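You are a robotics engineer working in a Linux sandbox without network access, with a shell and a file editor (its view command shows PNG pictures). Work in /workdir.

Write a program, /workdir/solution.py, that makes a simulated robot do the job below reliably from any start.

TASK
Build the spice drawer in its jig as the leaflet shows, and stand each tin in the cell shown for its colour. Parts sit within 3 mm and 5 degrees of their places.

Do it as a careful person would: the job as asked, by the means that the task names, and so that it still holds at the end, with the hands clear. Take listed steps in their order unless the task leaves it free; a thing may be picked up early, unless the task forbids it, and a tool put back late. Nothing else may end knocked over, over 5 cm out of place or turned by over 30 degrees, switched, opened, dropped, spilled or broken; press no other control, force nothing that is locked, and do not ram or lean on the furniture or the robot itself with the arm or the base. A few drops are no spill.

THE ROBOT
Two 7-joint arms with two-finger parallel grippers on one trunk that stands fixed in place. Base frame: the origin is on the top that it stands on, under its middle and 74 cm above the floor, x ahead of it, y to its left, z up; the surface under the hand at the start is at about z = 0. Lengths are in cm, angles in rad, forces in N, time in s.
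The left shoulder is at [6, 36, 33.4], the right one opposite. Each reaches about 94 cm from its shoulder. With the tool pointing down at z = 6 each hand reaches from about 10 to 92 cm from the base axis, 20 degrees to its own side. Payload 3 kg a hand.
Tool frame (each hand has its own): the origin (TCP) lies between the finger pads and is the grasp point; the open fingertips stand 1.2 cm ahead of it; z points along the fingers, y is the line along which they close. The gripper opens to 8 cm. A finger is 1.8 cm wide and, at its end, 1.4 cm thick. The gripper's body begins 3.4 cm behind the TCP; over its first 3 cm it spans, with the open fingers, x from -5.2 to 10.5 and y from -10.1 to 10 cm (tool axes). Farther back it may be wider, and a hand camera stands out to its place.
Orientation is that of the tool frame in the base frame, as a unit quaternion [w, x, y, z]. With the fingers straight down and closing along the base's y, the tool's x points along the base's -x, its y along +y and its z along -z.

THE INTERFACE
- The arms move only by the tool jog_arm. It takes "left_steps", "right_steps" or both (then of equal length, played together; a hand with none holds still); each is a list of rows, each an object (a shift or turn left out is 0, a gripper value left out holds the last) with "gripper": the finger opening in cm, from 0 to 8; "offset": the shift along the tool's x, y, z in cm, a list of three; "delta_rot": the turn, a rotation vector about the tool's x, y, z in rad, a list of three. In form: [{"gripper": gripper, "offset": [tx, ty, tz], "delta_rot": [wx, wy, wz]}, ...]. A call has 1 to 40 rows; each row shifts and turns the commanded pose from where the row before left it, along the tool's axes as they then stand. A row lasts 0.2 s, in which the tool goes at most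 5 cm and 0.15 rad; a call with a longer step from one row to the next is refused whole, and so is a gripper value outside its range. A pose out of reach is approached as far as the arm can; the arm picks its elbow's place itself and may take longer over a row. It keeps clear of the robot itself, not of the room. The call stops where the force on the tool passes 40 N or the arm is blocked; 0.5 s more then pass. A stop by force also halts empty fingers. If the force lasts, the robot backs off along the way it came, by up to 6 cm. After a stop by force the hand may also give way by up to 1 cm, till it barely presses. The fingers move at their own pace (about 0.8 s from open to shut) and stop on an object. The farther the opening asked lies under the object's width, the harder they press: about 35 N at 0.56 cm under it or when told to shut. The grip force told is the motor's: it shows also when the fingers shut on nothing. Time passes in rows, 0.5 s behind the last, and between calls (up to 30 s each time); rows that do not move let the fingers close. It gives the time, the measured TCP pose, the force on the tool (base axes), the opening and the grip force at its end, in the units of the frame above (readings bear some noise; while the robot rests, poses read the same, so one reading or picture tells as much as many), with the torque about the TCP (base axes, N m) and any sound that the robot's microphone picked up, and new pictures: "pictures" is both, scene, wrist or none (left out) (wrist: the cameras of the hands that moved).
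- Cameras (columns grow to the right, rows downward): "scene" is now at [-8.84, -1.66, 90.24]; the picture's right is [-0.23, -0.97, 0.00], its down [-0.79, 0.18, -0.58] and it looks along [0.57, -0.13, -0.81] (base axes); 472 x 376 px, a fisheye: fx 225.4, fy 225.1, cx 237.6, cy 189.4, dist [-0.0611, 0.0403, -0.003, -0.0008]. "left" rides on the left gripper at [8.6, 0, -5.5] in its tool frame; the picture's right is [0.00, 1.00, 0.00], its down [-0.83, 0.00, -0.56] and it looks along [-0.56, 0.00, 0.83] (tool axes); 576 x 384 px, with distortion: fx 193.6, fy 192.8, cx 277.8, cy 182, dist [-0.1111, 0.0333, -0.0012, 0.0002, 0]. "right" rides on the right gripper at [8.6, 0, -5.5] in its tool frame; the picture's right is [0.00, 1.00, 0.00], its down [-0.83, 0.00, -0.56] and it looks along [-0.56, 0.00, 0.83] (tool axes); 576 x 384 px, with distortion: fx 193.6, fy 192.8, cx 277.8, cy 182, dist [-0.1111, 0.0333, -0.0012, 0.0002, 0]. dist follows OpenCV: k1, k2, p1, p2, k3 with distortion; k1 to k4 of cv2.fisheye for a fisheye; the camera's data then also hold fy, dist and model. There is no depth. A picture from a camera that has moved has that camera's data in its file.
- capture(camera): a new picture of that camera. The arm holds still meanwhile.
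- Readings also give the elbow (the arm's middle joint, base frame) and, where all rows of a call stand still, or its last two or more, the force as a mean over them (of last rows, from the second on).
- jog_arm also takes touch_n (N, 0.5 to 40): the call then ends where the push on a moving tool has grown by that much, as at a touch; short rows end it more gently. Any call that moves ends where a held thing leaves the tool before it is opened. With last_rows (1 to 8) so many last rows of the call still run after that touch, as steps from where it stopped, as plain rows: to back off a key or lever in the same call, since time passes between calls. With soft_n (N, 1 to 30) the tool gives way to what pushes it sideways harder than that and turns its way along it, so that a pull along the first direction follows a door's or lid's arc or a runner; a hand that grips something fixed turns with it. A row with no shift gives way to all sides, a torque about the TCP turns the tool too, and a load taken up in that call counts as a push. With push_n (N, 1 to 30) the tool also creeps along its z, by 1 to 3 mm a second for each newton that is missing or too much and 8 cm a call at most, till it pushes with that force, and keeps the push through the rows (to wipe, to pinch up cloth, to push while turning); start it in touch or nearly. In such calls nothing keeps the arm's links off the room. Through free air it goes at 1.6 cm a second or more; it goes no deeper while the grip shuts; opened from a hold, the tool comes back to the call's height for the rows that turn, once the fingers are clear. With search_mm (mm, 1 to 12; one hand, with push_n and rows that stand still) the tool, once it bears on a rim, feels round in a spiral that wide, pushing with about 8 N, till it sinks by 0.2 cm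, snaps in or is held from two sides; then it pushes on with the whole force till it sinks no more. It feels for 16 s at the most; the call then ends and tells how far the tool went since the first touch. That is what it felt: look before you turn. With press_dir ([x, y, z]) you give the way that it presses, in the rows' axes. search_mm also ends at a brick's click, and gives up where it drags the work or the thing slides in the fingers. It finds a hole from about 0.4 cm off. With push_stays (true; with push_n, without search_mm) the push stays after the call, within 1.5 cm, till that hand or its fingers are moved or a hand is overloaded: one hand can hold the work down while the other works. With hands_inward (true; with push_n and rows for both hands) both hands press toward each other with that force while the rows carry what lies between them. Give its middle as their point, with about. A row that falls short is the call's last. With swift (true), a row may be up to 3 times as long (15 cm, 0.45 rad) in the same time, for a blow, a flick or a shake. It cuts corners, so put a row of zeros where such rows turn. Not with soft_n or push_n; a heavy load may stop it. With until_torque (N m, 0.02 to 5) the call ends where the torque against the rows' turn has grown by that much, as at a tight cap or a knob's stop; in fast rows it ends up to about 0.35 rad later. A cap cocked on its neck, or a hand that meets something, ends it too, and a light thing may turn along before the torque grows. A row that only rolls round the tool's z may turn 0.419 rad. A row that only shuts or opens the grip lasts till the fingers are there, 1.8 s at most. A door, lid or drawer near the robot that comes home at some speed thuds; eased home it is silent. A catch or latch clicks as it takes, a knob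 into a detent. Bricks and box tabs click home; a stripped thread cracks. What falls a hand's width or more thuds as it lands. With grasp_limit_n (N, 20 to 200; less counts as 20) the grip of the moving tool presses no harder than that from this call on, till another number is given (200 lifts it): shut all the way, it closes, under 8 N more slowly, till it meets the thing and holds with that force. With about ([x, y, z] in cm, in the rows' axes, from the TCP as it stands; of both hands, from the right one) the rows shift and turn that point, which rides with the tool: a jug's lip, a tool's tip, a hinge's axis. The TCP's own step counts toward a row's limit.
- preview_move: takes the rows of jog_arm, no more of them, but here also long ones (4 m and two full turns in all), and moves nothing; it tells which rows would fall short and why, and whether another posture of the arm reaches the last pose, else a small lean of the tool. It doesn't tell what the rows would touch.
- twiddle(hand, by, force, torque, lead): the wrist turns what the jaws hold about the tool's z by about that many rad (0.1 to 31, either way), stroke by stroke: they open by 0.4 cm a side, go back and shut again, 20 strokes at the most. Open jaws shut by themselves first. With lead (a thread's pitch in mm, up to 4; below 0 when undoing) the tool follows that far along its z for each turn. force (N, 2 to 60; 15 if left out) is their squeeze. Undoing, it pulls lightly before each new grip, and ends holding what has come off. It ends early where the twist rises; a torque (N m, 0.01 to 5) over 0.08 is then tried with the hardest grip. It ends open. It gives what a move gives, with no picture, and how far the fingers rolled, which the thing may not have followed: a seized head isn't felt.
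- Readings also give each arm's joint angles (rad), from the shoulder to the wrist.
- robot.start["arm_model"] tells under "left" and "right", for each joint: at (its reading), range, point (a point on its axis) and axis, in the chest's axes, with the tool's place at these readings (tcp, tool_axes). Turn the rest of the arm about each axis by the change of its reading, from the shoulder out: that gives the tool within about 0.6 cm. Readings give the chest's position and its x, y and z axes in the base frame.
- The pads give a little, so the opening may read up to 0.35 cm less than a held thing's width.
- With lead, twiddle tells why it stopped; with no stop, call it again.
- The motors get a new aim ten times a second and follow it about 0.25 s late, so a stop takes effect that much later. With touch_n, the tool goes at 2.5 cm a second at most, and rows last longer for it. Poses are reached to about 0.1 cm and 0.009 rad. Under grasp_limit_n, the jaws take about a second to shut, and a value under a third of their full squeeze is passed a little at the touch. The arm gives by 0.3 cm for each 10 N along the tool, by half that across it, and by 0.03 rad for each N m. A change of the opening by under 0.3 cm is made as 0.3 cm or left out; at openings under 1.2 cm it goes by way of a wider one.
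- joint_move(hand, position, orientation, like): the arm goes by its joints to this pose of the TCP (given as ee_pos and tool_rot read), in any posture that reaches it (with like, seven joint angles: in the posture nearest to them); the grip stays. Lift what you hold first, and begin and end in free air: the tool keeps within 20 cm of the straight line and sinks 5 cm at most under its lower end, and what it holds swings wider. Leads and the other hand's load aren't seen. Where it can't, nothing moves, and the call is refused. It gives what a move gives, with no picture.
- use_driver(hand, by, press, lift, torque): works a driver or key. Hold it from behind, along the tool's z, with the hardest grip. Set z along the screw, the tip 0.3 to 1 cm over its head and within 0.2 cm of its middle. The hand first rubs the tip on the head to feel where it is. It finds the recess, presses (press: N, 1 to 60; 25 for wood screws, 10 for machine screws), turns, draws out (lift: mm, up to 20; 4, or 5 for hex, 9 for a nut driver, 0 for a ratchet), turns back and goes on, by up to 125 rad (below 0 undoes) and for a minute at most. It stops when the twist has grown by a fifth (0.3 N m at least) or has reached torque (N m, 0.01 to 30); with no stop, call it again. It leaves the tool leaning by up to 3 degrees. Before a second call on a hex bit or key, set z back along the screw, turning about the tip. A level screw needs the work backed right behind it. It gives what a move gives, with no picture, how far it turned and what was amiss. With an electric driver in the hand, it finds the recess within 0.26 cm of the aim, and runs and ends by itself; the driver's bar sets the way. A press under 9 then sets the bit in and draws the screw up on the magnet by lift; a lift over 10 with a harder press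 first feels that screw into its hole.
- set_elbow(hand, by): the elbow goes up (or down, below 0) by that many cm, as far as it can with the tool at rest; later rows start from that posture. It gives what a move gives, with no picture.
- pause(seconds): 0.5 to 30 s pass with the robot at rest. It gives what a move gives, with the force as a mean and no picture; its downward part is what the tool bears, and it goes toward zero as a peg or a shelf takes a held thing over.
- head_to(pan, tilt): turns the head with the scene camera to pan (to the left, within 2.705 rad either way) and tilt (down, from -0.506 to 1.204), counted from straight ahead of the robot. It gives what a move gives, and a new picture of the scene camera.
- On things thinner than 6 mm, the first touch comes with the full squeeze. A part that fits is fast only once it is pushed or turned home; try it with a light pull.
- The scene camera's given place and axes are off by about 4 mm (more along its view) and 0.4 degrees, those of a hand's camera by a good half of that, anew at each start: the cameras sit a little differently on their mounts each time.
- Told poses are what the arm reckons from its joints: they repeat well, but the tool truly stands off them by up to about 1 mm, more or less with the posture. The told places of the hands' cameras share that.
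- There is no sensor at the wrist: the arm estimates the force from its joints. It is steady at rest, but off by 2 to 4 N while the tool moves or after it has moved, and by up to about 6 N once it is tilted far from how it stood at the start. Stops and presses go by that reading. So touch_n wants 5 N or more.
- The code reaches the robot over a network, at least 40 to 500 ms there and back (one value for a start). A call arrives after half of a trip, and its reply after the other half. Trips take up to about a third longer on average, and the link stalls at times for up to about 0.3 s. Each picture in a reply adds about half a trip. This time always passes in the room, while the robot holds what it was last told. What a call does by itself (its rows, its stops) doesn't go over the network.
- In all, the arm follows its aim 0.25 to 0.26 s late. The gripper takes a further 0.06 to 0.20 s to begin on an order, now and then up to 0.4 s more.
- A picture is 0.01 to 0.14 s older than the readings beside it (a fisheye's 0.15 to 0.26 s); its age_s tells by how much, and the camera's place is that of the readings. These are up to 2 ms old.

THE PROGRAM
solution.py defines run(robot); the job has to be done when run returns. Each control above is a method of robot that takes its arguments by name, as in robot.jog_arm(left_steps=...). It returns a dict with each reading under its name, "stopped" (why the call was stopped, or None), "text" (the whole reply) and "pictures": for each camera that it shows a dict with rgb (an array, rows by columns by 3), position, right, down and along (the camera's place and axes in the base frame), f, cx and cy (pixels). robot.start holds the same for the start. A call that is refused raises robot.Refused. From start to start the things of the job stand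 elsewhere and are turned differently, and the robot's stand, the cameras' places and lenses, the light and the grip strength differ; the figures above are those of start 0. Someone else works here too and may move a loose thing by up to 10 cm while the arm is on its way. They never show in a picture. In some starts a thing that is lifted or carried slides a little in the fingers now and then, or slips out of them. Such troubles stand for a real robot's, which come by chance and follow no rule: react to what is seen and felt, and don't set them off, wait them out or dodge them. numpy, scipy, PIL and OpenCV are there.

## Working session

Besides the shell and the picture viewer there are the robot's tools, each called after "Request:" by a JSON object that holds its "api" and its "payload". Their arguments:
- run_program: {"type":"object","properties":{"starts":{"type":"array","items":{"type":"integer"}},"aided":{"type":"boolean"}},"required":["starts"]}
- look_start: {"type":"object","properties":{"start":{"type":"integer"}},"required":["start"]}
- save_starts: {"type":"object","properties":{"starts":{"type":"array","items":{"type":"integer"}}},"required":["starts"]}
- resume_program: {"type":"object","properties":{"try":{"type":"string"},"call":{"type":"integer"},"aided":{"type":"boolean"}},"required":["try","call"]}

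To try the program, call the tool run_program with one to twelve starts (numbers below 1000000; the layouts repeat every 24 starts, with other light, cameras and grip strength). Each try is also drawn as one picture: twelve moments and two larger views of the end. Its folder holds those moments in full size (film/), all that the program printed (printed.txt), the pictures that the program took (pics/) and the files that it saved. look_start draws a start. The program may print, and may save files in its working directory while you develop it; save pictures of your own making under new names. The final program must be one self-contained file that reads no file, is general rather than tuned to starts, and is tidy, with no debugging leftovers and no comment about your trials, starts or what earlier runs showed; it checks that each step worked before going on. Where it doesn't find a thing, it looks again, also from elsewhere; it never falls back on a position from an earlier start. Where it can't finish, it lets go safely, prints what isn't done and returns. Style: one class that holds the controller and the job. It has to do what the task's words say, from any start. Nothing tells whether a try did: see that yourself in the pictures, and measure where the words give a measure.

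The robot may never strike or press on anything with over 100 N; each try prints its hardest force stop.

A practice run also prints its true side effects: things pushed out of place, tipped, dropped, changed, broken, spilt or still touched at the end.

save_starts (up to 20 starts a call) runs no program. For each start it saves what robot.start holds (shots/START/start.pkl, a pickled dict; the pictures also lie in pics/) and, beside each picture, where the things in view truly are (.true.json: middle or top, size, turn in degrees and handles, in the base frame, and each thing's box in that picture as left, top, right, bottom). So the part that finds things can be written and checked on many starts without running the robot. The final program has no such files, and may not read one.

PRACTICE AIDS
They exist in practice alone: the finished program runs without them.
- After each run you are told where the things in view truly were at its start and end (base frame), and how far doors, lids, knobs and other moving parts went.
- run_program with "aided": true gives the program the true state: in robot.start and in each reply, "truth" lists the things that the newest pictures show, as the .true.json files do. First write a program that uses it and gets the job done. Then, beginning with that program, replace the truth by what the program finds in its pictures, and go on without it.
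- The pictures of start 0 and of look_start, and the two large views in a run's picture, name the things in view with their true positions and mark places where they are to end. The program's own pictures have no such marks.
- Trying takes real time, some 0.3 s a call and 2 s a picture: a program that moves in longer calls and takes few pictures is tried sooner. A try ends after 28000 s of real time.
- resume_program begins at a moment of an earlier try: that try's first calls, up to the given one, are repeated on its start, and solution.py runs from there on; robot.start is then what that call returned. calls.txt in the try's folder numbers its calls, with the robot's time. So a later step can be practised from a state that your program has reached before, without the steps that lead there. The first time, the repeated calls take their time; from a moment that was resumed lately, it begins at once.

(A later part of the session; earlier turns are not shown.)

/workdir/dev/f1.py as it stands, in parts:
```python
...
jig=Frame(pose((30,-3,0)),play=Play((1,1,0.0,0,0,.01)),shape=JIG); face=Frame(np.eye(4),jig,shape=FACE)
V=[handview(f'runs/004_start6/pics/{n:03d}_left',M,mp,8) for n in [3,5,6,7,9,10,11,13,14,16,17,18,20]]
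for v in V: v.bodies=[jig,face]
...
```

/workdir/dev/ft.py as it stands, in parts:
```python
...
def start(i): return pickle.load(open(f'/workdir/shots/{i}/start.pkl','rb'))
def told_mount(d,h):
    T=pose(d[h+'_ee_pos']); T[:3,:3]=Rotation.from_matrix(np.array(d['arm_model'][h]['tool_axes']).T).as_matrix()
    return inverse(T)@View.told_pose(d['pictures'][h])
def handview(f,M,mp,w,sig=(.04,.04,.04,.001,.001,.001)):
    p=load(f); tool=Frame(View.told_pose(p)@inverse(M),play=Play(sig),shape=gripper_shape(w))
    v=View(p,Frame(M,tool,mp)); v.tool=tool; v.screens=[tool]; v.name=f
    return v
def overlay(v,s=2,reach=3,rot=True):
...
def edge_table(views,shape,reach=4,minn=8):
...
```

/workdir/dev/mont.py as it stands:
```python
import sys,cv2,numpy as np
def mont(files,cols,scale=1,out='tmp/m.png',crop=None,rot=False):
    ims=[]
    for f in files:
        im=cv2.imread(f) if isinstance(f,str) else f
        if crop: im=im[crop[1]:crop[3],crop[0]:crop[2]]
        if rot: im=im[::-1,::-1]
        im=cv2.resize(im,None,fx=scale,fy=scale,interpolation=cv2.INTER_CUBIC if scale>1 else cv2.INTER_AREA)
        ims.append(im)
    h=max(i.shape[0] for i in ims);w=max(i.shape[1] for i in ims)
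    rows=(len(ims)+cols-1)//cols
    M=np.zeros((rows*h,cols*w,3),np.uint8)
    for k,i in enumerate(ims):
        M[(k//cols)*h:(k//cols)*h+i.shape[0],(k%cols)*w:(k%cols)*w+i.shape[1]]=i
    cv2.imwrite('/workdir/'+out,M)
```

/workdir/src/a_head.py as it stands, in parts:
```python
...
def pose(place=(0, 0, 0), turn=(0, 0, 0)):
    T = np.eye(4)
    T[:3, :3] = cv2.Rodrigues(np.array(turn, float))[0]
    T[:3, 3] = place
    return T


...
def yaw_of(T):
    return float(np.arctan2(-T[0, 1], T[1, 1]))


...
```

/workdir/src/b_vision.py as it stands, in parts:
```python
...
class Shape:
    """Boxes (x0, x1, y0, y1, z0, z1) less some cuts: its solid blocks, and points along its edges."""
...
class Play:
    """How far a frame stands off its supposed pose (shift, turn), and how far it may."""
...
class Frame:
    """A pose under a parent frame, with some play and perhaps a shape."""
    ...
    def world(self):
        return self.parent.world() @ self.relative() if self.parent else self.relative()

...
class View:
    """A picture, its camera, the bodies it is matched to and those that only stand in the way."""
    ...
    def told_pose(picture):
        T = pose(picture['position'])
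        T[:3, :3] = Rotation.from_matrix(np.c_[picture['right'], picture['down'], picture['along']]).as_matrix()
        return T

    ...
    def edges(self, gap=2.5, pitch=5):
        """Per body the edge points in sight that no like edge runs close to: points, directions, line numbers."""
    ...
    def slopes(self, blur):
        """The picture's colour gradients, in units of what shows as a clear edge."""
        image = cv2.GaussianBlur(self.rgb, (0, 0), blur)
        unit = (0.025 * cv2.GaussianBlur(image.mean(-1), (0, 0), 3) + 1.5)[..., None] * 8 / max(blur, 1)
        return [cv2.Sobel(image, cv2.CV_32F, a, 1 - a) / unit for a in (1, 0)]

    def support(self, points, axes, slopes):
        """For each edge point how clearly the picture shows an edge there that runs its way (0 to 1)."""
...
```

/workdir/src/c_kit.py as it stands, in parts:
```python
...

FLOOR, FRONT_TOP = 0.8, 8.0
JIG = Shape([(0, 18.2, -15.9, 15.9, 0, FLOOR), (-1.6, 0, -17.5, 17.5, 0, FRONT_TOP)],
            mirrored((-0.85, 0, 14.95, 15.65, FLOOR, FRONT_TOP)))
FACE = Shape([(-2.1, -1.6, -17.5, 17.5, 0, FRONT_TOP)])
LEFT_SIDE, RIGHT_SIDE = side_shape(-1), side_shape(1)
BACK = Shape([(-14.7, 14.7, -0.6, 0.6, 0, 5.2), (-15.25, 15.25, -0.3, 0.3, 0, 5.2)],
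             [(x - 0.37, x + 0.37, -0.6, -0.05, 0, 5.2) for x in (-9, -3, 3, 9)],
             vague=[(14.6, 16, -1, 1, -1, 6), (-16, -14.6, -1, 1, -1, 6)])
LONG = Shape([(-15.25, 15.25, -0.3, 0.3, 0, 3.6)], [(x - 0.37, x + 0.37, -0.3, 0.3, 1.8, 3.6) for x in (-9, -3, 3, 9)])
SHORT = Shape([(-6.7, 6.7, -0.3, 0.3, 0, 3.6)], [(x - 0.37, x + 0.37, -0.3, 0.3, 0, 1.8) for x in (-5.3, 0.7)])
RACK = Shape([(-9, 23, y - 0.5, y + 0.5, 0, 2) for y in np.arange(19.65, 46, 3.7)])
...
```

View /workdir/tmp/a.png

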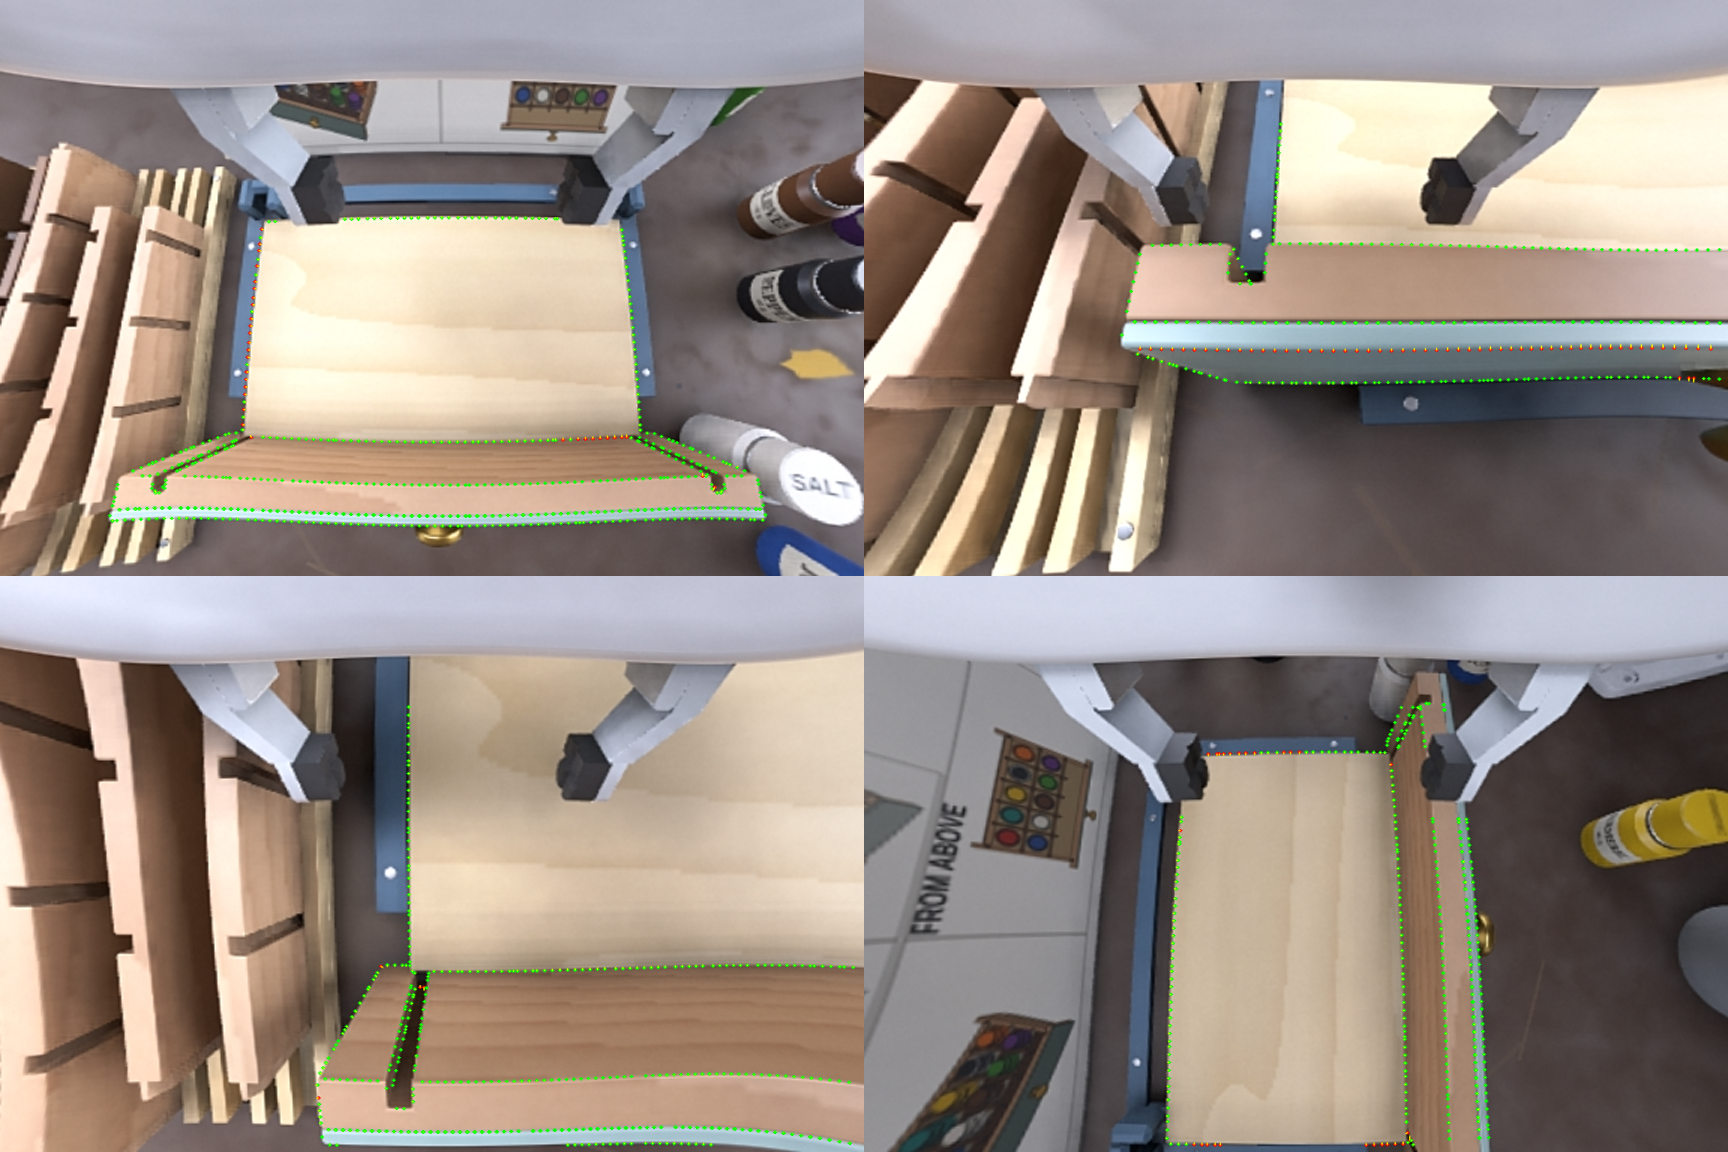

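```bash
cd /workdir && sed -i 's/FLOOR, FRONT_TOP = 0.8, 8.0/FLOOR, FRONT_TOP = 0.8, 8.2/; s/(-0.85, 0, 14.95/(-0.83, 0, 14.95/' src/c_kit.py && cat > dev/f2.py <<'E'
from ft import *
import time
d=start(6); M=told_mount(d,'left'); mp=Play((.2,.2,.2,.004,.004,.004))
jig=Frame(pose((30,-3,0)),play=Play((1,1,0.0,0,0,.01)),shape=JIG); face=Frame(np.eye(4),jig,shape=FACE)
V=[handview(f'runs/004_start6/pics/{n:03d}_left',M,mp,8) for n in [3,5,6,7,9,10,11,13,14,16,17,18,20]]
for v in V: v.bodies=[jig,face]
print(fit(V,[mp,jig.play]+[v.tool.play for v in V],(8,6,4,3,2)).values())
print(mp.off,mp.error,jig.play.off,jig.play.error)
edge_table(V,JIG,minn=30); edge_table(V,FACE)
sig=(.1,.1,0,.01,0,.003)
parts=[Frame(pose((x+30,y-3,.6)),play=Play(sig),shape=s) for s,x,y in [(LEFT_SIDE,7.1,21.5),(RIGHT_SIDE,7.1,25.2),(BACK,7.5,28.9),(LONG,7.5,32.6),(LONG,7.5,36.3),(SHORT,-1,40),(SHORT,-1,43.7),(SHORT,15.9,40),(SHORT,15.9,43.7)]]
rack=Frame(pose((30,-3,0)),shape=RACK)
W=[handview(f'runs/004_start6/pics/{n:03d}_left',M,mp,8) for n in [23,24,26,27,29,30,32,33,34,36]]
W+=[handview(f'runs/006_start6/pics/{n:03d}_left',M,mp,w) for n,w in [(3,2.4),(5,2.4),(6,2.4),(7,2.4),(9,2.4),(13,2.4),(14,2.4),(15,2.4),(17,2.4),(20,1.8),(22,1.8),(23,1.8),(27,1.8),(28,1.8),(29,1.8)]]
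for v in W: v.bodies=parts; v.screens+=[rack,jig,face]
print(fit(V+W,[mp,jig.play]+[p.play for p in parts]+[v.tool.play for v in V+W],(6,4,3,2)).values())
print(mp.off,mp.error,jig.play.off,jig.play.error)
for p in parts: print(p.play.off)
for s,n in [(LEFT_SIDE,'L'),(RIGHT_SIDE,'R'),(BACK,'B'),(LONG,'Lg'),(SHORT,'S')]:
    print(n); edge_table(W,s,minn=9)
mont([overlay(W[i],1.5) for i in (1,4,16,20)],2,1,'tmp/a.png')
E
python dev/f2.py
```

```text
dict_values([0.9610294117647059, 0.7758490566037736])
[ 0.174  0.089  0.076 -0.002 -0.001 -0.001] [0.019 0.021 0.015 0.001 0.001 0.001] [ 0.218  0.002  0.    -0.    -0.    -0.001] [0.018 0.018 0.    0.    0.    0.001]
x [  9.1 -15.9   0.8] 267 shift [ 0.   -0.01 -0.03] sd [0.13 0.01 0.02] mad 0.26
x [ 9.1 15.9  0.8] 186 shift [ 0.   -0.01 -0.02] sd [0.13 0.01 0.03] mad 0.23
x [-0.8 17.5  8.2] 31 shift [-0. -0. -0.] sd [0.13 0.01 0.02] mad 0.13
y [ 0.  -0.   0.8] 303 shift [ 0.01 -0.    0.  ] sd [0.01 0.13 0.04] mad 0.20
y [18.2 -0.   0.8] 336 shift [ 0.12  0.   -0.07] sd [0.01 0.13 0.01] mad 0.29
y [-1.6 -0.   8.2] 611 shift [-0.01  0.   -0.  ] sd [0.   0.13 0.  ] mad 0.19
y [ 0.  -0.   8.2] 459 shift [-0. -0.  0.] sd [0.   0.13 0.  ] mad 0.17
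z [  0.  -17.5   4.1] 71 shift [-0.01  0.01 -0.  ] sd [0.02 0.02 0.13] mad 0.17
z [  0.   -15.65   4.5 ] 60 shift [-0.01  0.01 -0.  ] sd [0.01 0.03 0.13] mad 0.18
z [  0.   -14.95   4.5 ] 70 shift [-0.01 -0.02 -0.  ] sd [0.01 0.02 0.13] mad 0.26
z [ 0.   14.95  4.5 ] 32 shift [-0.04  0.    0.  ] sd [0.02 0.02 0.13] mad 0.15
z [ 0.   15.65  4.5 ] 38 shift [-0.03  0.02  0.  ] sd [0.02 0.01 0.13] mad 0.10
z [ 0.  17.5  4.1] 40 shift [-0.01 -0.04 -0.  ] sd [0.02 0.02 0.13] mad 0.16
y [-2.1 -0.   0. ] 129 shift [-0.02  0.    0.  ] sd [0.01 0.13 0.13] mad 0.13
y [-2.1 -0.   8.2] 552 shift [ 0.04 -0.   -0.02] sd [0.   0.13 0.  ] mad 0.26
y [-1.6 -0.   8.2] 611 shift [-0.01  0.   -0.  ] sd [0.   0.13 0.  ] mad 0.19
z [-2.1 17.5  4.1] 14 shift [ 0.02 -0.01 -0.  ] sd [0.03 0.13 0.13] mad 0.12
dict_values([0.9491028927132918, 0.8042168674698795, 0.6514181152790485, 0.7887072400054953, 0.8135843484680694, 0.6884346959122633, 0.7059742288168684])
[ 0.144  0.014  0.02  -0.004 -0.001 -0.001] [0.013 0.011 0.009 0.    0.    0.001] [ 0.171  0.001  0.    -0.    -0.    -0.   ] [0.015 0.015 0.    0.    0.    0.001]
[ 0.113  0.039 -0.     0.005 -0.    -0.002]
[ 0.175 -0.109 -0.    -0.024 -0.    -0.001]
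[ 0.132  0.038 -0.     0.003  0.    -0.001]
[ 0.113 -0.024  0.    -0.015  0.     0.   ]
[ 0.113  0.007 -0.    -0.006  0.    -0.   ]
[ 0.086  0.068  0.     0.01  -0.    -0.003]
[ 0.101 -0.059 -0.    -0.018  0.     0.   ]
[ 0.118  0.04   0.     0.004  0.    -0.   ]
[ 0.119 -0.021 -0.    -0.011  0.    -0.   ]
L
x [-7.13 -0.6   5.2 ] 204 shift [ 0.   -0.02 -0.01] sd [0.13 0.01 0.01] mad 0.22
x [-1.3 -0.6  5.2] 199 shift [-0.   -0.02 -0.02] sd [0.13 0.01 0.01] mad 0.21
x [ 4.85 -0.6   5.2 ] 103 shift [-0.    0.01  0.01] sd [0.13 0.02 0.02] mad 0.16
x [ 9.38 -0.6   5.2 ] 19 shift [0.   0.01 0.02] sd [0.13 0.04 0.03] mad 0.10
x [-4.3  -0.05  5.2 ] 25 shift [ 0.    0.06 -0.03] sd [0.13 0.03 0.02] mad 0.31
x [ 1.7  -0.05  5.2 ] 15 shift [ 0.    0.06 -0.02] sd [0.13 0.04 0.04] mad 0.23
x [0.4 0.6 0. ] 200 shift [-0.   -0.12 -0.24] sd [0.13 0.04 0.12] mad 2.57
x [0.4 0.6 5.2] 700 shift [ 0.   -0.01 -0.  ] sd [0.13 0.   0.  ] mad 0.29
y [-4.67 -0.32  5.2 ] 13 shift [ 0.06 -0.    0.  ] sd [0.05 0.13 0.04] mad 0.43
y [-3.93 -0.32  5.2 ] 13 shift [-0.01 -0.    0.01] sd [0.05 0.13 0.04] mad 0.53
z [-9.6  0.3  2.6] 69 shift [ 0.07 -0.07 -0.  ] sd [0.01 0.03 0.13] mad 0.38
z [-9.6  0.6  2.6] 78 shift [ 0.01  0.04 -0.  ] sd [0.01 0.02 0.13] mad 0.58
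z [-3.93 -0.6   2.6 ] 16 shift [0.04 0.04 0.  ] sd [0.04 0.04 0.13] mad 0.57
z [ 2.07 -0.6   2.6 ] 11 shift [0.06 0.05 0.  ] sd [0.02 0.03 0.13] mad 0.28
z [10.4  0.6  2.6] 32 shift [ 0.05 -0.06  0.  ] sd [0.05 0.04 0.13] mad 0.57
R
x [ 0.4 -0.6  5.2] 727 shift [-0.    0.   -0.02] sd [0.13 0.   0.  ] mad 0.24
x [1.7  0.05 0.  ] 10 shift [ 0.    0.02 -0.03] sd [0.13 0.03 0.1 ] mad 0.61
x [-4.3   0.05  5.2 ] 23 shift [ 0.   -0.08  0.01] sd [0.13 0.02 0.02] mad 0.24
x [1.7  0.05 5.2 ] 12 shift [-0.   -0.03  0.05] sd [0.13 0.02 0.07] mad 0.33
x [-7.13  0.6   0.  ] 91 shift [-0.   -0.12 -0.05] sd [0.13 0.04 0.1 ] mad 1.69
x [-1.3  0.6  0. ] 53 shift [ 0.   -0.15  0.13] sd [0.13 0.04 0.12] mad 0.64
x [4.85 0.6  0.  ] 48 shift [ 0.   -0.14  0.1 ] sd [0.13 0.04 0.12] mad 0.74
x [9.38 0.6  0.  ] 17 shift [ 0.   -0.14  0.07] sd [0.13 0.04 0.12] mad 0.52
x [-7.13  0.6   5.2 ] 279 shift [-0. -0. -0.] sd [0.13 0.   0.  ] mad 0.22
x [-1.3  0.6  5.2] 156 shift [ 0.   -0.    0.02] sd [0.13 0.   0.01] mad 0.22
x [4.85 0.6  5.2 ] 112 shift [0. 0. 0.] sd [0.13 0.   0.01] mad 0.12
x [9.38 0.6  5.2 ] 26 shift [-0.   -0.01  0.03] sd [0.13 0.01 0.03] mad 0.12
y [-9.6  -0.45  5.2 ] 10 shift [ 0.03 -0.   -0.03] sd [0.02 0.13 0.03] mad 0.32
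y [-9.6   0.45  5.2 ] 13 shift [0.03 0.   0.  ] sd [0.01 0.13 0.02] mad 0.24
y [-4.67  0.32  5.2 ] 15 shift [-0.   -0.    0.04] sd [0.02 0.13 0.02] mad 0.22
y [-3.93  0.32  5.2 ] 15 shift [-0.05 -0.    0.02] sd [0.02 0.13 0.02] mad 0.27
y [10.4  0.   5.2] 15 shift [-0.04 -0.    0.02] sd [0.06 0.13 0.04] mad 0.13
z [-9.6 -0.6  2.6] 10 shift [0.09 0.01 0.  ] sd [0.03 0.02 0.13] mad 0.44
z [-9.6  0.3  2.6] 95 shift [0.03 0.   0.  ] sd [0.01 0.01 0.13] mad 0.52
z [-9.6  0.6  2.6] 125 shift [ 0.04 -0.01  0.  ] sd [0.01 0.01 0.13] mad 0.71
z [-4.67  0.05  2.6 ] 15 shift [-0.03  0.03  0.  ] sd [0.09 0.1  0.13] mad 1.03
z [-4.67  0.6   2.6 ] 112 shift [ 0.06 -0.01  0.  ] sd [0.02 0.02 0.13] mad 0.59
z [-3.93  0.05  2.6 ] 56 shift [ 0.   -0.09 -0.  ] sd [0.03 0.02 0.13] mad 1.40
z [-3.93  0.6   2.6 ] 123 shift [ 0.02 -0.    0.  ] sd [0.02 0.01 0.13] mad 0.53
z [1.33 0.6  2.6 ] 27 shift [ 0.1  -0.01 -0.  ] sd [0.06 0.04 0.13] mad 1.98
z [2.07 0.05 2.6 ] 18 shift [-0.   -0.05 -0.  ] sd [0.03 0.02 0.13] mad 0.27
z [2.07 0.6  2.6 ] 39 shift [ 0.  0. -0.] sd [0.01 0.02 0.13] mad 0.50
z [10.4  0.6  2.6] 41 shift [-0. -0.  0.] sd [0.12 0.05 0.13] mad 0.47
B
x [-12.04  -0.6    0.  ] 76 shift [-0.    0.02  0.03] sd [0.13 0.03 0.1 ] mad 0.93
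x [-6.  -0.6  0. ] 68 shift [0.   0.02 0.01] sd [0.13 0.03 0.11] mad 1.20
x [-0.  -0.6  0. ] 59 shift [0.   0.02 0.  ] sd [0.13 0.03 0.11] mad 1.26
x [ 6.  -0.6  0. ] 48 shift [-0.    0.02 -0.06] sd [0.13 0.04 0.12] mad 1.33
x [12.04 -0.6   0.  ] 13 shift [-0.   -0.08 -0.02] sd [0.13 0.05 0.12] mad 0.73
x [-12.04  -0.6    5.2 ] 166 shift [0. 0. 0.] sd [0.13 0.   0.01] mad 0.37
x [-6.  -0.6  5.2] 270 shift [ 0.    0.01 -0.  ] sd [0.13 0.   0.01] mad 0.49
x [-0.  -0.6  5.2] 117 shift [ 0.    0.02 -0.03] sd [0.13 0.01 0.01] mad 0.24
x [ 6.  -0.6  5.2] 111 shift [ 0.    0.01 -0.01] sd [0.13 0.   0.01] mad 0.24
x [12.04 -0.6   5.2 ] 36 shift [0.   0.   0.01] sd [0.13 0.01 0.03] mad 0.46
x [-9.   -0.05  5.2 ] 24 shift [-0.   -0.02  0.  ] sd [0.13 0.01 0.02] mad 0.22
x [-3.   -0.05  5.2 ] 14 shift [-0.    0.   -0.03] sd [0.13 0.02 0.03] mad 0.32
x [ 3.   -0.05  5.2 ] 10 shift [ 0.   -0.01 -0.02] sd [0.13 0.01 0.03] mad 0.14
x [0.  0.6 0. ] 321 shift [0.   0.   0.79] sd [0.13 0.01 0.06] mad 0.53
x [0.  0.6 5.2] 752 shift [ 0.    0.   -0.01] sd [0.13 0.   0.  ] mad 0.20
y [-9.37 -0.32  5.2 ] 11 shift [ 0.04 -0.    0.  ] sd [0.01 0.13 0.03] mad 0.41
y [-8.63 -0.32  5.2 ] 10 shift [-0.   -0.   -0.01] sd [0.02 0.13 0.03] mad 0.28
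y [-3.37 -0.32  5.2 ] 10 shift [ 0.03 -0.    0.02] sd [0.02 0.13 0.03] mad 0.15
y [-2.63 -0.32  5.2 ] 9 shift [-0.01 -0.    0.  ] sd [0.02 0.13 0.04] mad 0.17
z [-9.37 -0.6   2.6 ] 48 shift [0.03 0.03 0.  ] sd [0.01 0.02 0.13] mad 0.26
z [-9.37 -0.05  2.6 ] 9 shift [ 0.03  0.04 -0.  ] sd [0.09 0.09 0.13] mad 0.19
z [-8.63 -0.6   2.6 ] 66 shift [-0.02 -0.    0.  ] sd [0.01 0.01 0.13] mad 1.02
z [-8.63 -0.05  2.6 ] 46 shift [0.   0.02 0.  ] sd [0.03 0.03 0.13] mad 0.65
z [-3.37 -0.6   2.6 ] 59 shift [ 0.01  0.01 -0.  ] sd [0.01 0.02 0.13] mad 0.22
z [-2.63 -0.6   2.6 ] 58 shift [0.01 0.04 0.  ] sd [0.02 0.02 0.13] mad 0.74
z [-2.63 -0.05  2.6 ] 30 shift [-0.02 -0.01  0.  ] sd [0.03 0.04 0.13] mad 1.12
z [ 2.63 -0.6   2.6 ] 36 shift [0.07 0.03 0.  ] sd [0.02 0.02 0.13] mad 0.15
z [ 3.37 -0.6   2.6 ] 46 shift [0.01 0.01 0.  ] sd [0.01 0.01 0.13] mad 0.48
z [ 3.37 -0.05  2.6 ] 17 shift [ 0.06 -0.   -0.  ] sd [0.04 0.05 0.13] mad 0.41
z [ 8.63 -0.6   2.6 ] 33 shift [-0.05 -0.04  0.  ] sd [0.05 0.03 0.13] mad 0.19
z [ 9.37 -0.6   2.6 ] 28 shift [0.02 0.03 0.  ] sd [0.03 0.02 0.13] mad 0.27
z [ 9.37 -0.05  2.6 ] 18 shift [-0.05 -0.06  0.  ] sd [0.05 0.04 0.13] mad 0.15
Lg
x [ 0.  -0.3  0. ] 1344 shift [-0.    0.08 -0.12] sd [0.13 0.01 0.01] mad 1.17
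x [-9.  -0.3  1.8] 44 shift [ 0.    0.01 -0.01] sd [0.13 0.02 0.03] mad 0.22
x [-3.  -0.3  1.8] 36 shift [-0.    0.03 -0.04] sd [0.13 0.02 0.02] mad 0.19
x [ 3.  -0.3  1.8] 33 shift [-0.    0.02 -0.04] sd [0.13 0.02 0.03] mad 0.14
x [ 9.  -0.3  1.8] 16 shift [ 0.   -0.04  0.01] sd [0.13 0.04 0.03] mad 0.46
x [-12.31  -0.3    3.6 ] 418 shift [-0.  0.  0.] sd [0.13 0.01 0.01] mad 0.13
x [-6.  -0.3  3.6] 570 shift [ 0.    0.01 -0.  ] sd [0.13 0.01 0.01] mad 0.15
x [-0.  -0.3  3.6] 331 shift [-0.  0. -0.] sd [0.13 0.01 0.01] mad 0.13
x [ 6.  -0.3  3.6] 254 shift [-0.  0. -0.] sd [0.13 0.01 0.01] mad 0.10
x [12.31 -0.3   3.6 ] 181 shift [ 0. -0. -0.] sd [0.13 0.01 0.01] mad 0.12
x [0.  0.3 0. ] 56 shift [-0.    0.09 -0.06] sd [0.13 0.07 0.11] mad 0.22
x [-9.   0.3  1.8] 41 shift [-0.    0.01 -0.04] sd [0.13 0.02 0.02] mad 0.22
x [-3.   0.3  1.8] 20 shift [-0.    0.01 -0.02] sd [0.13 0.03 0.03] mad 0.49
x [3.  0.3 1.8] 15 shift [ 0.   -0.01 -0.  ] sd [0.13 0.03 0.03] mad 0.55
x [9.  0.3 1.8] 11 shift [ 0.    0.04 -0.03] sd [0.13 0.04 0.03] mad 0.37
x [-12.31   0.3    3.6 ] 422 shift [-0.   -0.01  0.01] sd [0.13 0.01 0.01] mad 0.15
x [-6.   0.3  3.6] 657 shift [-0.   -0.01  0.01] sd [0.13 0.01 0.01] mad 0.23
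x [-0.   0.3  3.6] 366 shift [-0.   -0.01  0.02] sd [0.13 0.01 0.01] mad 0.23
x [6.  0.3 3.6] 260 shift [ 0.   -0.01  0.01] sd [0.13 0.01 0.01] mad 0.13
x [12.31  0.3   3.6 ] 216 shift [-0.    0.01  0.01] sd [0.13 0.01 0.01] mad 0.14
y [-8.63  0.    1.8 ] 15 shift [-0.   -0.   -0.05] sd [0.03 0.13 0.07] mad 0.52
y [-2.63  0.    1.8 ] 16 shift [-0.05  0.    0.01] sd [0.04 0.13 0.05] mad 0.21
y [3.37 0.   1.8 ] 16 shift [-0.04  0.    0.  ] sd [0.04 0.13 0.05] mad 0.21
y [9.37 0.   1.8 ] 13 shift [-0.06  0.    0.04] sd [0.05 0.13 0.06] mad 0.23
y [-15.25   0.     3.6 ] 11 shift [ 0.04 -0.   -0.01] sd [0.02 0.13 0.05] mad 0.14
y [-9.37  0.    3.6 ] 25 shift [ 0.03 -0.   -0.11] sd [0.02 0.13 0.03] mad 0.50
y [-8.63  0.    3.6 ] 24 shift [ 0.02 -0.   -0.15] sd [0.02 0.13 0.03] mad 0.53
y [-3.37  0.    3.6 ] 26 shift [ 0.02  0.   -0.06] sd [0.03 0.13 0.03] mad 0.48
y [-2.63  0.    3.6 ] 27 shift [-0.01 -0.   -0.12] sd [0.03 0.13 0.03] mad 0.64
y [2.63 0.   3.6 ] 17 shift [-0.03 -0.   -0.  ] sd [0.02 0.13 0.04] mad 0.34
y [3.37 0.   3.6 ] 14 shift [-0.    0.   -0.13] sd [0.02 0.13 0.04] mad 0.35
y [8.63 0.   3.6 ] 15 shift [-0.02 -0.    0.01] sd [0.04 0.13 0.05] mad 0.27
y [9.37 0.   3.6 ] 15 shift [ 0.06 -0.   -0.15] sd [0.05 0.13 0.05] mad 0.43
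y [15.25  0.    3.6 ] 12 shift [-0.04 -0.   -0.  ] sd [0.07 0.13 0.05] mad 0.11
z [-15.25  -0.3    1.8 ] 85 shift [0.02 0.03 0.  ] sd [0.01 0.02 0.13] mad 0.44
z [-15.25   0.3    1.8 ] 35 shift [0.02 0.01 0.  ] sd [0.01 0.03 0.13] mad 0.16
z [-9.37 -0.3   2.7 ] 129 shift [ 0.04  0.02 -0.  ] sd [0.01 0.01 0.13] mad 0.41
z [-9.37  0.3   2.7 ] 39 shift [ 0.03 -0.04 -0.  ] sd [0.01 0.02 0.13] mad 0.29
z [-8.63 -0.3   2.7 ] 112 shift [-0.02  0.    0.  ] sd [0.01 0.02 0.13] mad 0.62
z [-8.63  0.3   2.7 ] 125 shift [-0.   -0.02 -0.  ] sd [0.01 0.02 0.13] mad 0.49
z [-3.37 -0.3   2.7 ] 112 shift [ 0.02 -0.    0.  ] sd [0.01 0.01 0.13] mad 0.29
z [-3.37  0.3   2.7 ] 24 shift [ 0.05 -0.03 -0.  ] sd [0.02 0.04 0.13] mad 0.15
z [-2.63 -0.3   2.7 ] 130 shift [-0.01  0.02  0.  ] sd [0.01 0.01 0.13] mad 0.22
z [-2.63  0.3   2.7 ] 78 shift [-0.02 -0.04 -0.  ] sd [0.01 0.02 0.13] mad 0.15
z [ 2.63 -0.3   2.7 ] 79 shift [ 0.09  0.06 -0.  ] sd [0.01 0.02 0.13] mad 0.43
z [2.63 0.3  2.7 ] 14 shift [ 0.   -0.02 -0.  ] sd [0.02 0.12 0.13] mad 1.46
z [ 3.37 -0.3   2.7 ] 69 shift [-0.02  0.03  0.  ] sd [0.01 0.02 0.13] mad 0.55
z [3.37 0.3  2.7 ] 57 shift [0.03 0.01 0.  ] sd [0.01 0.02 0.13] mad 0.36
z [ 8.63 -0.3   2.7 ] 52 shift [ 0.02 -0.03  0.  ] sd [0.02 0.03 0.13] mad 0.42
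z [8.63 0.3  2.7 ] 13 shift [ 0.02  0.06 -0.  ] sd [0.04 0.05 0.13] mad 0.19
z [ 9.37 -0.3   2.7 ] 64 shift [ 0.    0.01 -0.  ] sd [0.02 0.02 0.13] mad 0.48
z [9.37 0.3  2.7 ] 63 shift [-0.01 -0.04 -0.  ] sd [0.01 0.02 0.13] mad 0.30
z [15.25 -0.3   1.8 ] 51 shift [-0.01  0.01 -0.  ] sd [0.05 0.04 0.13] mad 0.23
z [15.25  0.3   1.8 ] 39 shift [-0.   -0.04  0.  ] sd [0.06 0.05 0.13] mad 0.38
S
x [-6.18 -0.3   0.  ] 23 shift [ 0.   -0.03 -0.01] sd [0.13 0.07 0.1 ] mad 1.02
x [-2.3 -0.3  0. ] 159 shift [-0.   -0.22  0.29] sd [0.13 0.06 0.08] mad 0.78
x [ 3.88 -0.3   0.  ] 142 shift [ 0.   -0.08  0.09] sd [0.13 0.06 0.09] mad 0.81
x [-5.3 -0.3  1.8] 53 shift [0.   0.01 0.05] sd [0.13 0.04 0.04] mad 0.28
x [ 0.7 -0.3  1.8] 45 shift [-0.    0.06 -0.01] sd [0.13 0.05 0.05] mad 0.94
x [ 0.  -0.3  3.6] 1478 shift [ 0.    0.01 -0.  ] sd [0.13 0.   0.  ] mad 0.17
x [-6.18  0.3   0.  ] 15 shift [-0.   -0.03 -0.02] sd [0.13 0.07 0.1 ] mad 2.81
x [-2.3  0.3  0. ] 95 shift [-0.   -0.05 -0.1 ] sd [0.13 0.03 0.06] mad 0.63
x [3.88 0.3  0.  ] 98 shift [-0.   -0.08 -0.2 ] sd [0.13 0.03 0.06] mad 0.88
x [-5.3  0.3  1.8] 12 shift [ 0.   -0.01  0.04] sd [0.13 0.06 0.1 ] mad 0.45
x [0.7 0.3 1.8] 13 shift [0.   0.   0.07] sd [0.13 0.06 0.09] mad 0.37
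x [0.  0.3 3.6] 1334 shift [0. 0. 0.] sd [0.13 0.   0.  ] mad 0.17
y [-6.7  0.   3.6] 23 shift [ 0.02  0.   -0.12] sd [0.03 0.13 0.02] mad 0.35
y [6.7 0.  3.6] 40 shift [ 0.03  0.   -0.03] sd [0.04 0.13 0.03] mad 0.30
z [-6.7 -0.3  1.8] 280 shift [0.03 0.02 0.  ] sd [0.01 0.01 0.13] mad 0.56
z [-6.7  0.3  1.8] 336 shift [ 0.02 -0.02 -0.  ] sd [0.01 0.01 0.13] mad 0.29
z [-5.67 -0.3   0.9 ] 105 shift [-0.04  0.    0.  ] sd [0.01 0.02 0.13] mad 0.97
z [-5.67  0.3   0.9 ] 35 shift [-0.05  0.02  0.  ] sd [0.02 0.03 0.13] mad 1.20
z [-4.93 -0.3   0.9 ] 105 shift [-0.11  0.03 -0.  ] sd [0.02 0.02 0.13] mad 0.97
z [-4.93  0.3   0.9 ] 78 shift [-0.09 -0.   -0.  ] sd [0.02 0.02 0.13] mad 0.69
z [ 0.33 -0.3   0.9 ] 86 shift [ 0. -0. -0.] sd [0.01 0.03 0.13] mad 1.16
z [0.33 0.3  0.9 ] 38 shift [-0.04 -0.01  0.  ] sd [0.03 0.02 0.13] mad 0.79
z [ 1.07 -0.3   0.9 ] 78 shift [-0.04  0.03 -0.  ] sd [0.01 0.03 0.13] mad 0.66
z [1.07 0.3  0.9 ] 81 shift [-0.05 -0.01 -0.  ] sd [0.01 0.02 0.13] mad 0.91
z [ 6.7 -0.3  1.8] 324 shift [ 0.01 -0.02 -0.  ] sd [0.01 0.02 0.13] mad 0.29
z [6.7 0.3 1.8] 101 shift [ 0.02 -0.01  0.  ] sd [0.01 0.02 0.13] mad 0.62
```

View /workdir/tmp/a.png

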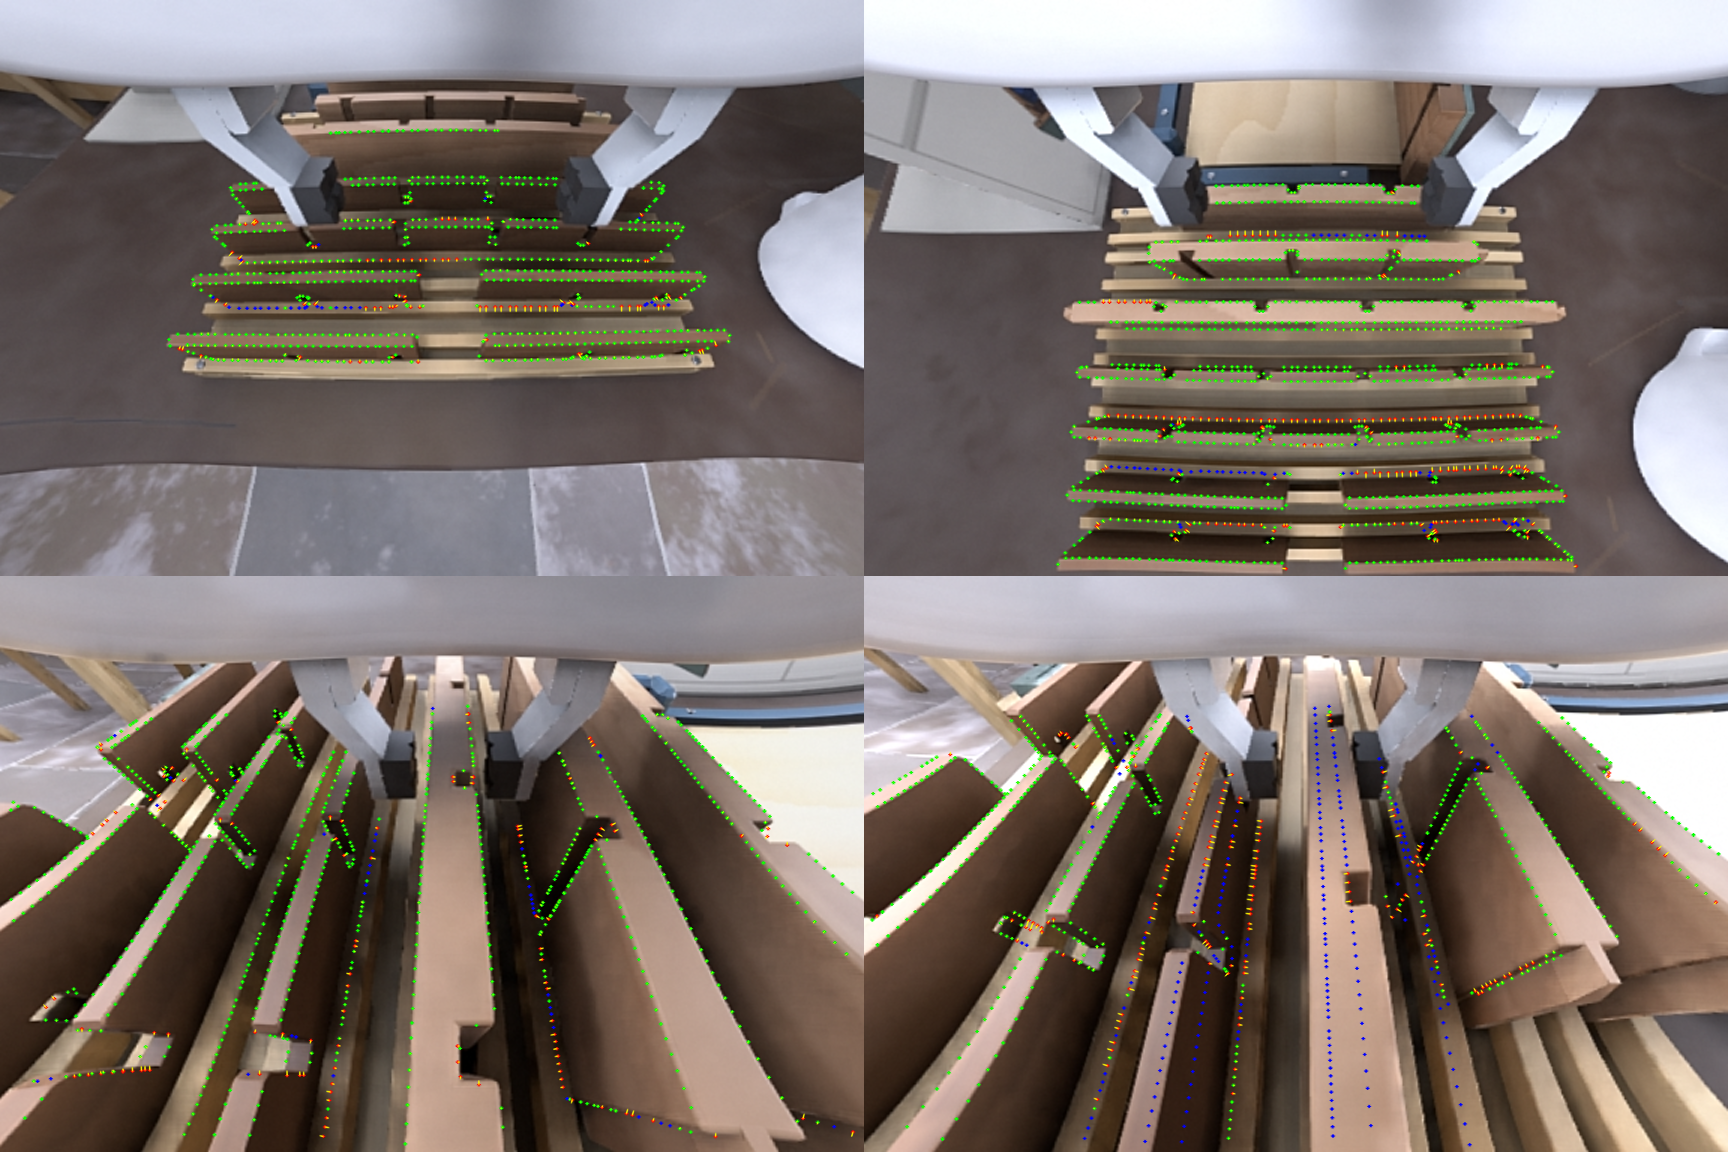

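```bash
cd /workdir && cat > src/c_kit.py <<'E'

# ---------------------------------------------------------------- the kit
# The jig's frame lies on the table under the middle of the drawer front's inner face, x towards the back.
# A board's frame lies in the middle of its lower edge, x along it.

def mirrored(*boxes):
    return list(boxes) + [(x0, x1, -y1, -y0, z0, z1) for x0, x1, y0, y1, z0, z1 in boxes]


def notches(places, y0, y1, z0, z1):
    return [(x - 0.35, x + 0.35, y0, y1, z0, z1) for x in places]


def side_shape(inner):
    return Shape([(-9.6, 10.4, -0.6, 0.6, 0, 5.2), (-10.4, -9.6, -0.3, 0.3, 0, 5.2)],
                 notches((-4.3, 1.7, 8), 0, 0.6 * inner, 0, 5.2),
                 vague=[(7.4, 8.6, -1, 1, -1, 6), (-11, -9.61, -1, 1, -1, 6)])


FLOOR, RACK_FLOOR, WALL_TOP, FRONT_TOP = 0.8, 0.6, 6.0, 8.2
DRAWER = Shape([(0, 18.25, -15.9, 15.9, 0, FLOOR), (-1.6, 0, -17.5, 17.5, 0, FRONT_TOP)],
               mirrored((-0.83, 0, 14.95, 15.65, FLOOR, FRONT_TOP)))
FACE = Shape([(-2.07, -1.6, -17.5, 17.5, 0, FRONT_TOP)])
FIXTURES = Shape([(-7.5, 22.5, 19.5, 45.5, 0, 2.1), (-5.5, -2.07, -2, 2, 2, 6)]
                 + mirrored((18.1, 21.5, 13.6, 17.2, 0, 3.6)), spacing=50)
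LEFT_SIDE, RIGHT_SIDE = side_shape(-1), side_shape(1)
BACK = Shape([(-14.7, 14.7, -0.6, 0.6, 0, 5.2), (-15.25, 15.25, -0.3, 0.3, 0, 5.2)],
             notches((-9, -3, 3, 9), -0.6, -0.05, 0, 5.2), vague=[(14.6, 16, -1, 1, -1, 6), (-16, -14.6, -1, 1, -1, 6)])
LONG = Shape([(-15.23, 15.23, -0.3, 0.3, 0, 3.6)], notches((-9, -3, 3, 9), -0.3, 0.3, 1.77, 3.6))
SHORT = Shape([(-6.7, 6.7, -0.3, 0.3, 0, 3.6)], notches((-5.35, 0.65), -0.3, 0.3, 0, 1.83))
RACKED = [(LEFT_SIDE,7.1,21.5),(RIGHT_SIDE,7.1,25.2),(BACK,7.5,28.9),(LONG,7.5,32.6),(LONG,7.5,36.3),(SHORT,15.9,40),(SHORT,15.9,43.7),(SHORT,-1,40),(SHORT,-1,43.7)]


def gripper_shape(opening):
    """What of the hand shows in its own camera, a little enlarged, in the tool's frame."""
    half = opening / 2
    return Shape([(-3.4, 3.4, -10.2, 10.2, -9, -3.3)] + mirrored(
        (-1.1, 1.1, half - 0.02, half + 1.6, -1.2, 1.4), (-1.25, 1.25, half + 0.2, half + 2.3, -2.2, -1.2),
        (-1.25, 1.25, half + 0.2, half + 2.9, -3.3, -2.2)), spacing=50)

E
cat >> dev/ft.py <<'E'
JY={6:-3,13:-3,14:-3,15:-3,16:-3,17:-3,19:-3,5:2,9:2,0:17,3:17,11:17,7:27}
def JJ(i):
    i%=24
    return (25. if i in (8,17) else 30.),float(JY.get(i,7))
E
cat > dev/f3.py <<'E'
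from ft import *
import time
ims=[]
for i in range(24):
    t=time.time()
    d=start(i); p=d['pictures']['scene']; v=View(p,Frame(View.told_pose(p)))
    jig=Frame(pose((30,5,0)),play=Play((2,2,0,0,0,.1)),shape=DRAWER); face=Frame(np.eye(4),jig,shape=FACE)
    v.bodies=[jig]; v.screens=[face]
    P,A,L=v.edges(gap=1,pitch=4)[0]
    S=v.slopes(1.3)
    best=[]
    G=np.stack(np.meshgrid(np.arange(15,48,.6),np.arange(-30,45,.6),[0],indexing='ij'),-1).reshape(-1,3)
    for yaw in np.arange(-.2,.21,.05):
        R=pose(turn=(0,0,yaw))[:3,:3]
        sc=v.support(P@R.T+G[:,None],A@R.T,S).mean(1)
        k=sc.argmax(); best.append((sc[k],G[k],yaw,sc))
    b=max(best,key=lambda b:b[0]); far=np.linalg.norm(G-b[1],axis=1)>4
    jig.local=pose(b[1],(0,0,b[2])); v.bodies=[jig,face]
    q=fit([v],[jig.play],(3,2))
    print(i,len(P),'%.2f %.2f'%(b[0],max(c[3][far].max() for c in best)),jig.world()[:2,3]-JJ(i),'%.3f'%yaw_of(jig.world()),'%.2f'%q[DRAWER],'%.1fs'%(time.time()-t))
E
python dev/f3.py
```

```text
0 103 0.56 0.49 [0.341 0.177] 0.007 0.98 1.6s
1 98 0.58 0.49 [0.854 0.795] 0.012 0.98 1.5s
2 99 0.58 0.50 [-0.17  -0.504] 0.003 1.00 1.5s
3 98 0.58 0.48 [0.209 0.677] 0.008 1.00 1.5s
4 91 0.57 0.51 [ 0.114 -0.296] -0.002 0.98 1.4s
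5 93 0.54 0.45 [0.686 0.462] 0.002 0.96 1.4s
6 95 0.56 0.49 [ 1.464 -0.034] 0.003 1.00 1.4s
7 101 0.53 0.48 [0.188 0.735] -0.002 0.98 1.5s
8 106 0.59 0.51 [-0.784 -0.339] -0.000 1.00 1.6s
9 101 0.55 0.47 [-0.033  0.476] 0.004 0.96 1.5s
10 100 0.56 0.49 [0.687 0.036] 0.009 1.00 1.4s
11 109 0.58 0.50 [0.249 0.819] 0.002 0.98 1.6s
12 100 0.56 0.48 [0.058 0.203] -0.002 0.98 1.6s
13 95 0.55 0.47 [0.827 0.09 ] 0.000 1.00 1.5s
14 98 0.60 0.53 [0.293 0.572] 0.003 1.00 1.5s
15 107 0.56 0.49 [-0.239 -0.175] 0.006 1.00 1.7s
16 101 0.58 0.52 [-0.262 -0.094] 0.005 1.00 1.5s
17 109 0.60 0.54 [ 0.237 -0.397] -0.001 1.00 1.5s
18 102 0.57 0.47 [-0.023  0.356] -0.006 0.98 1.4s
19 108 0.54 0.50 [ 0.397 -0.097] 0.001 1.00 1.5s
20 99 0.57 0.47 [0.148 0.08 ] -0.001 0.98 1.4s
21 109 0.57 0.51 [0.281 0.018] 0.001 1.00 1.6s
22 96 0.57 0.50 [0.961 0.599] 0.005 1.00 1.4s
23 101 0.58 0.50 [ 0.038 -0.058] 0.015 1.00 1.5s
```

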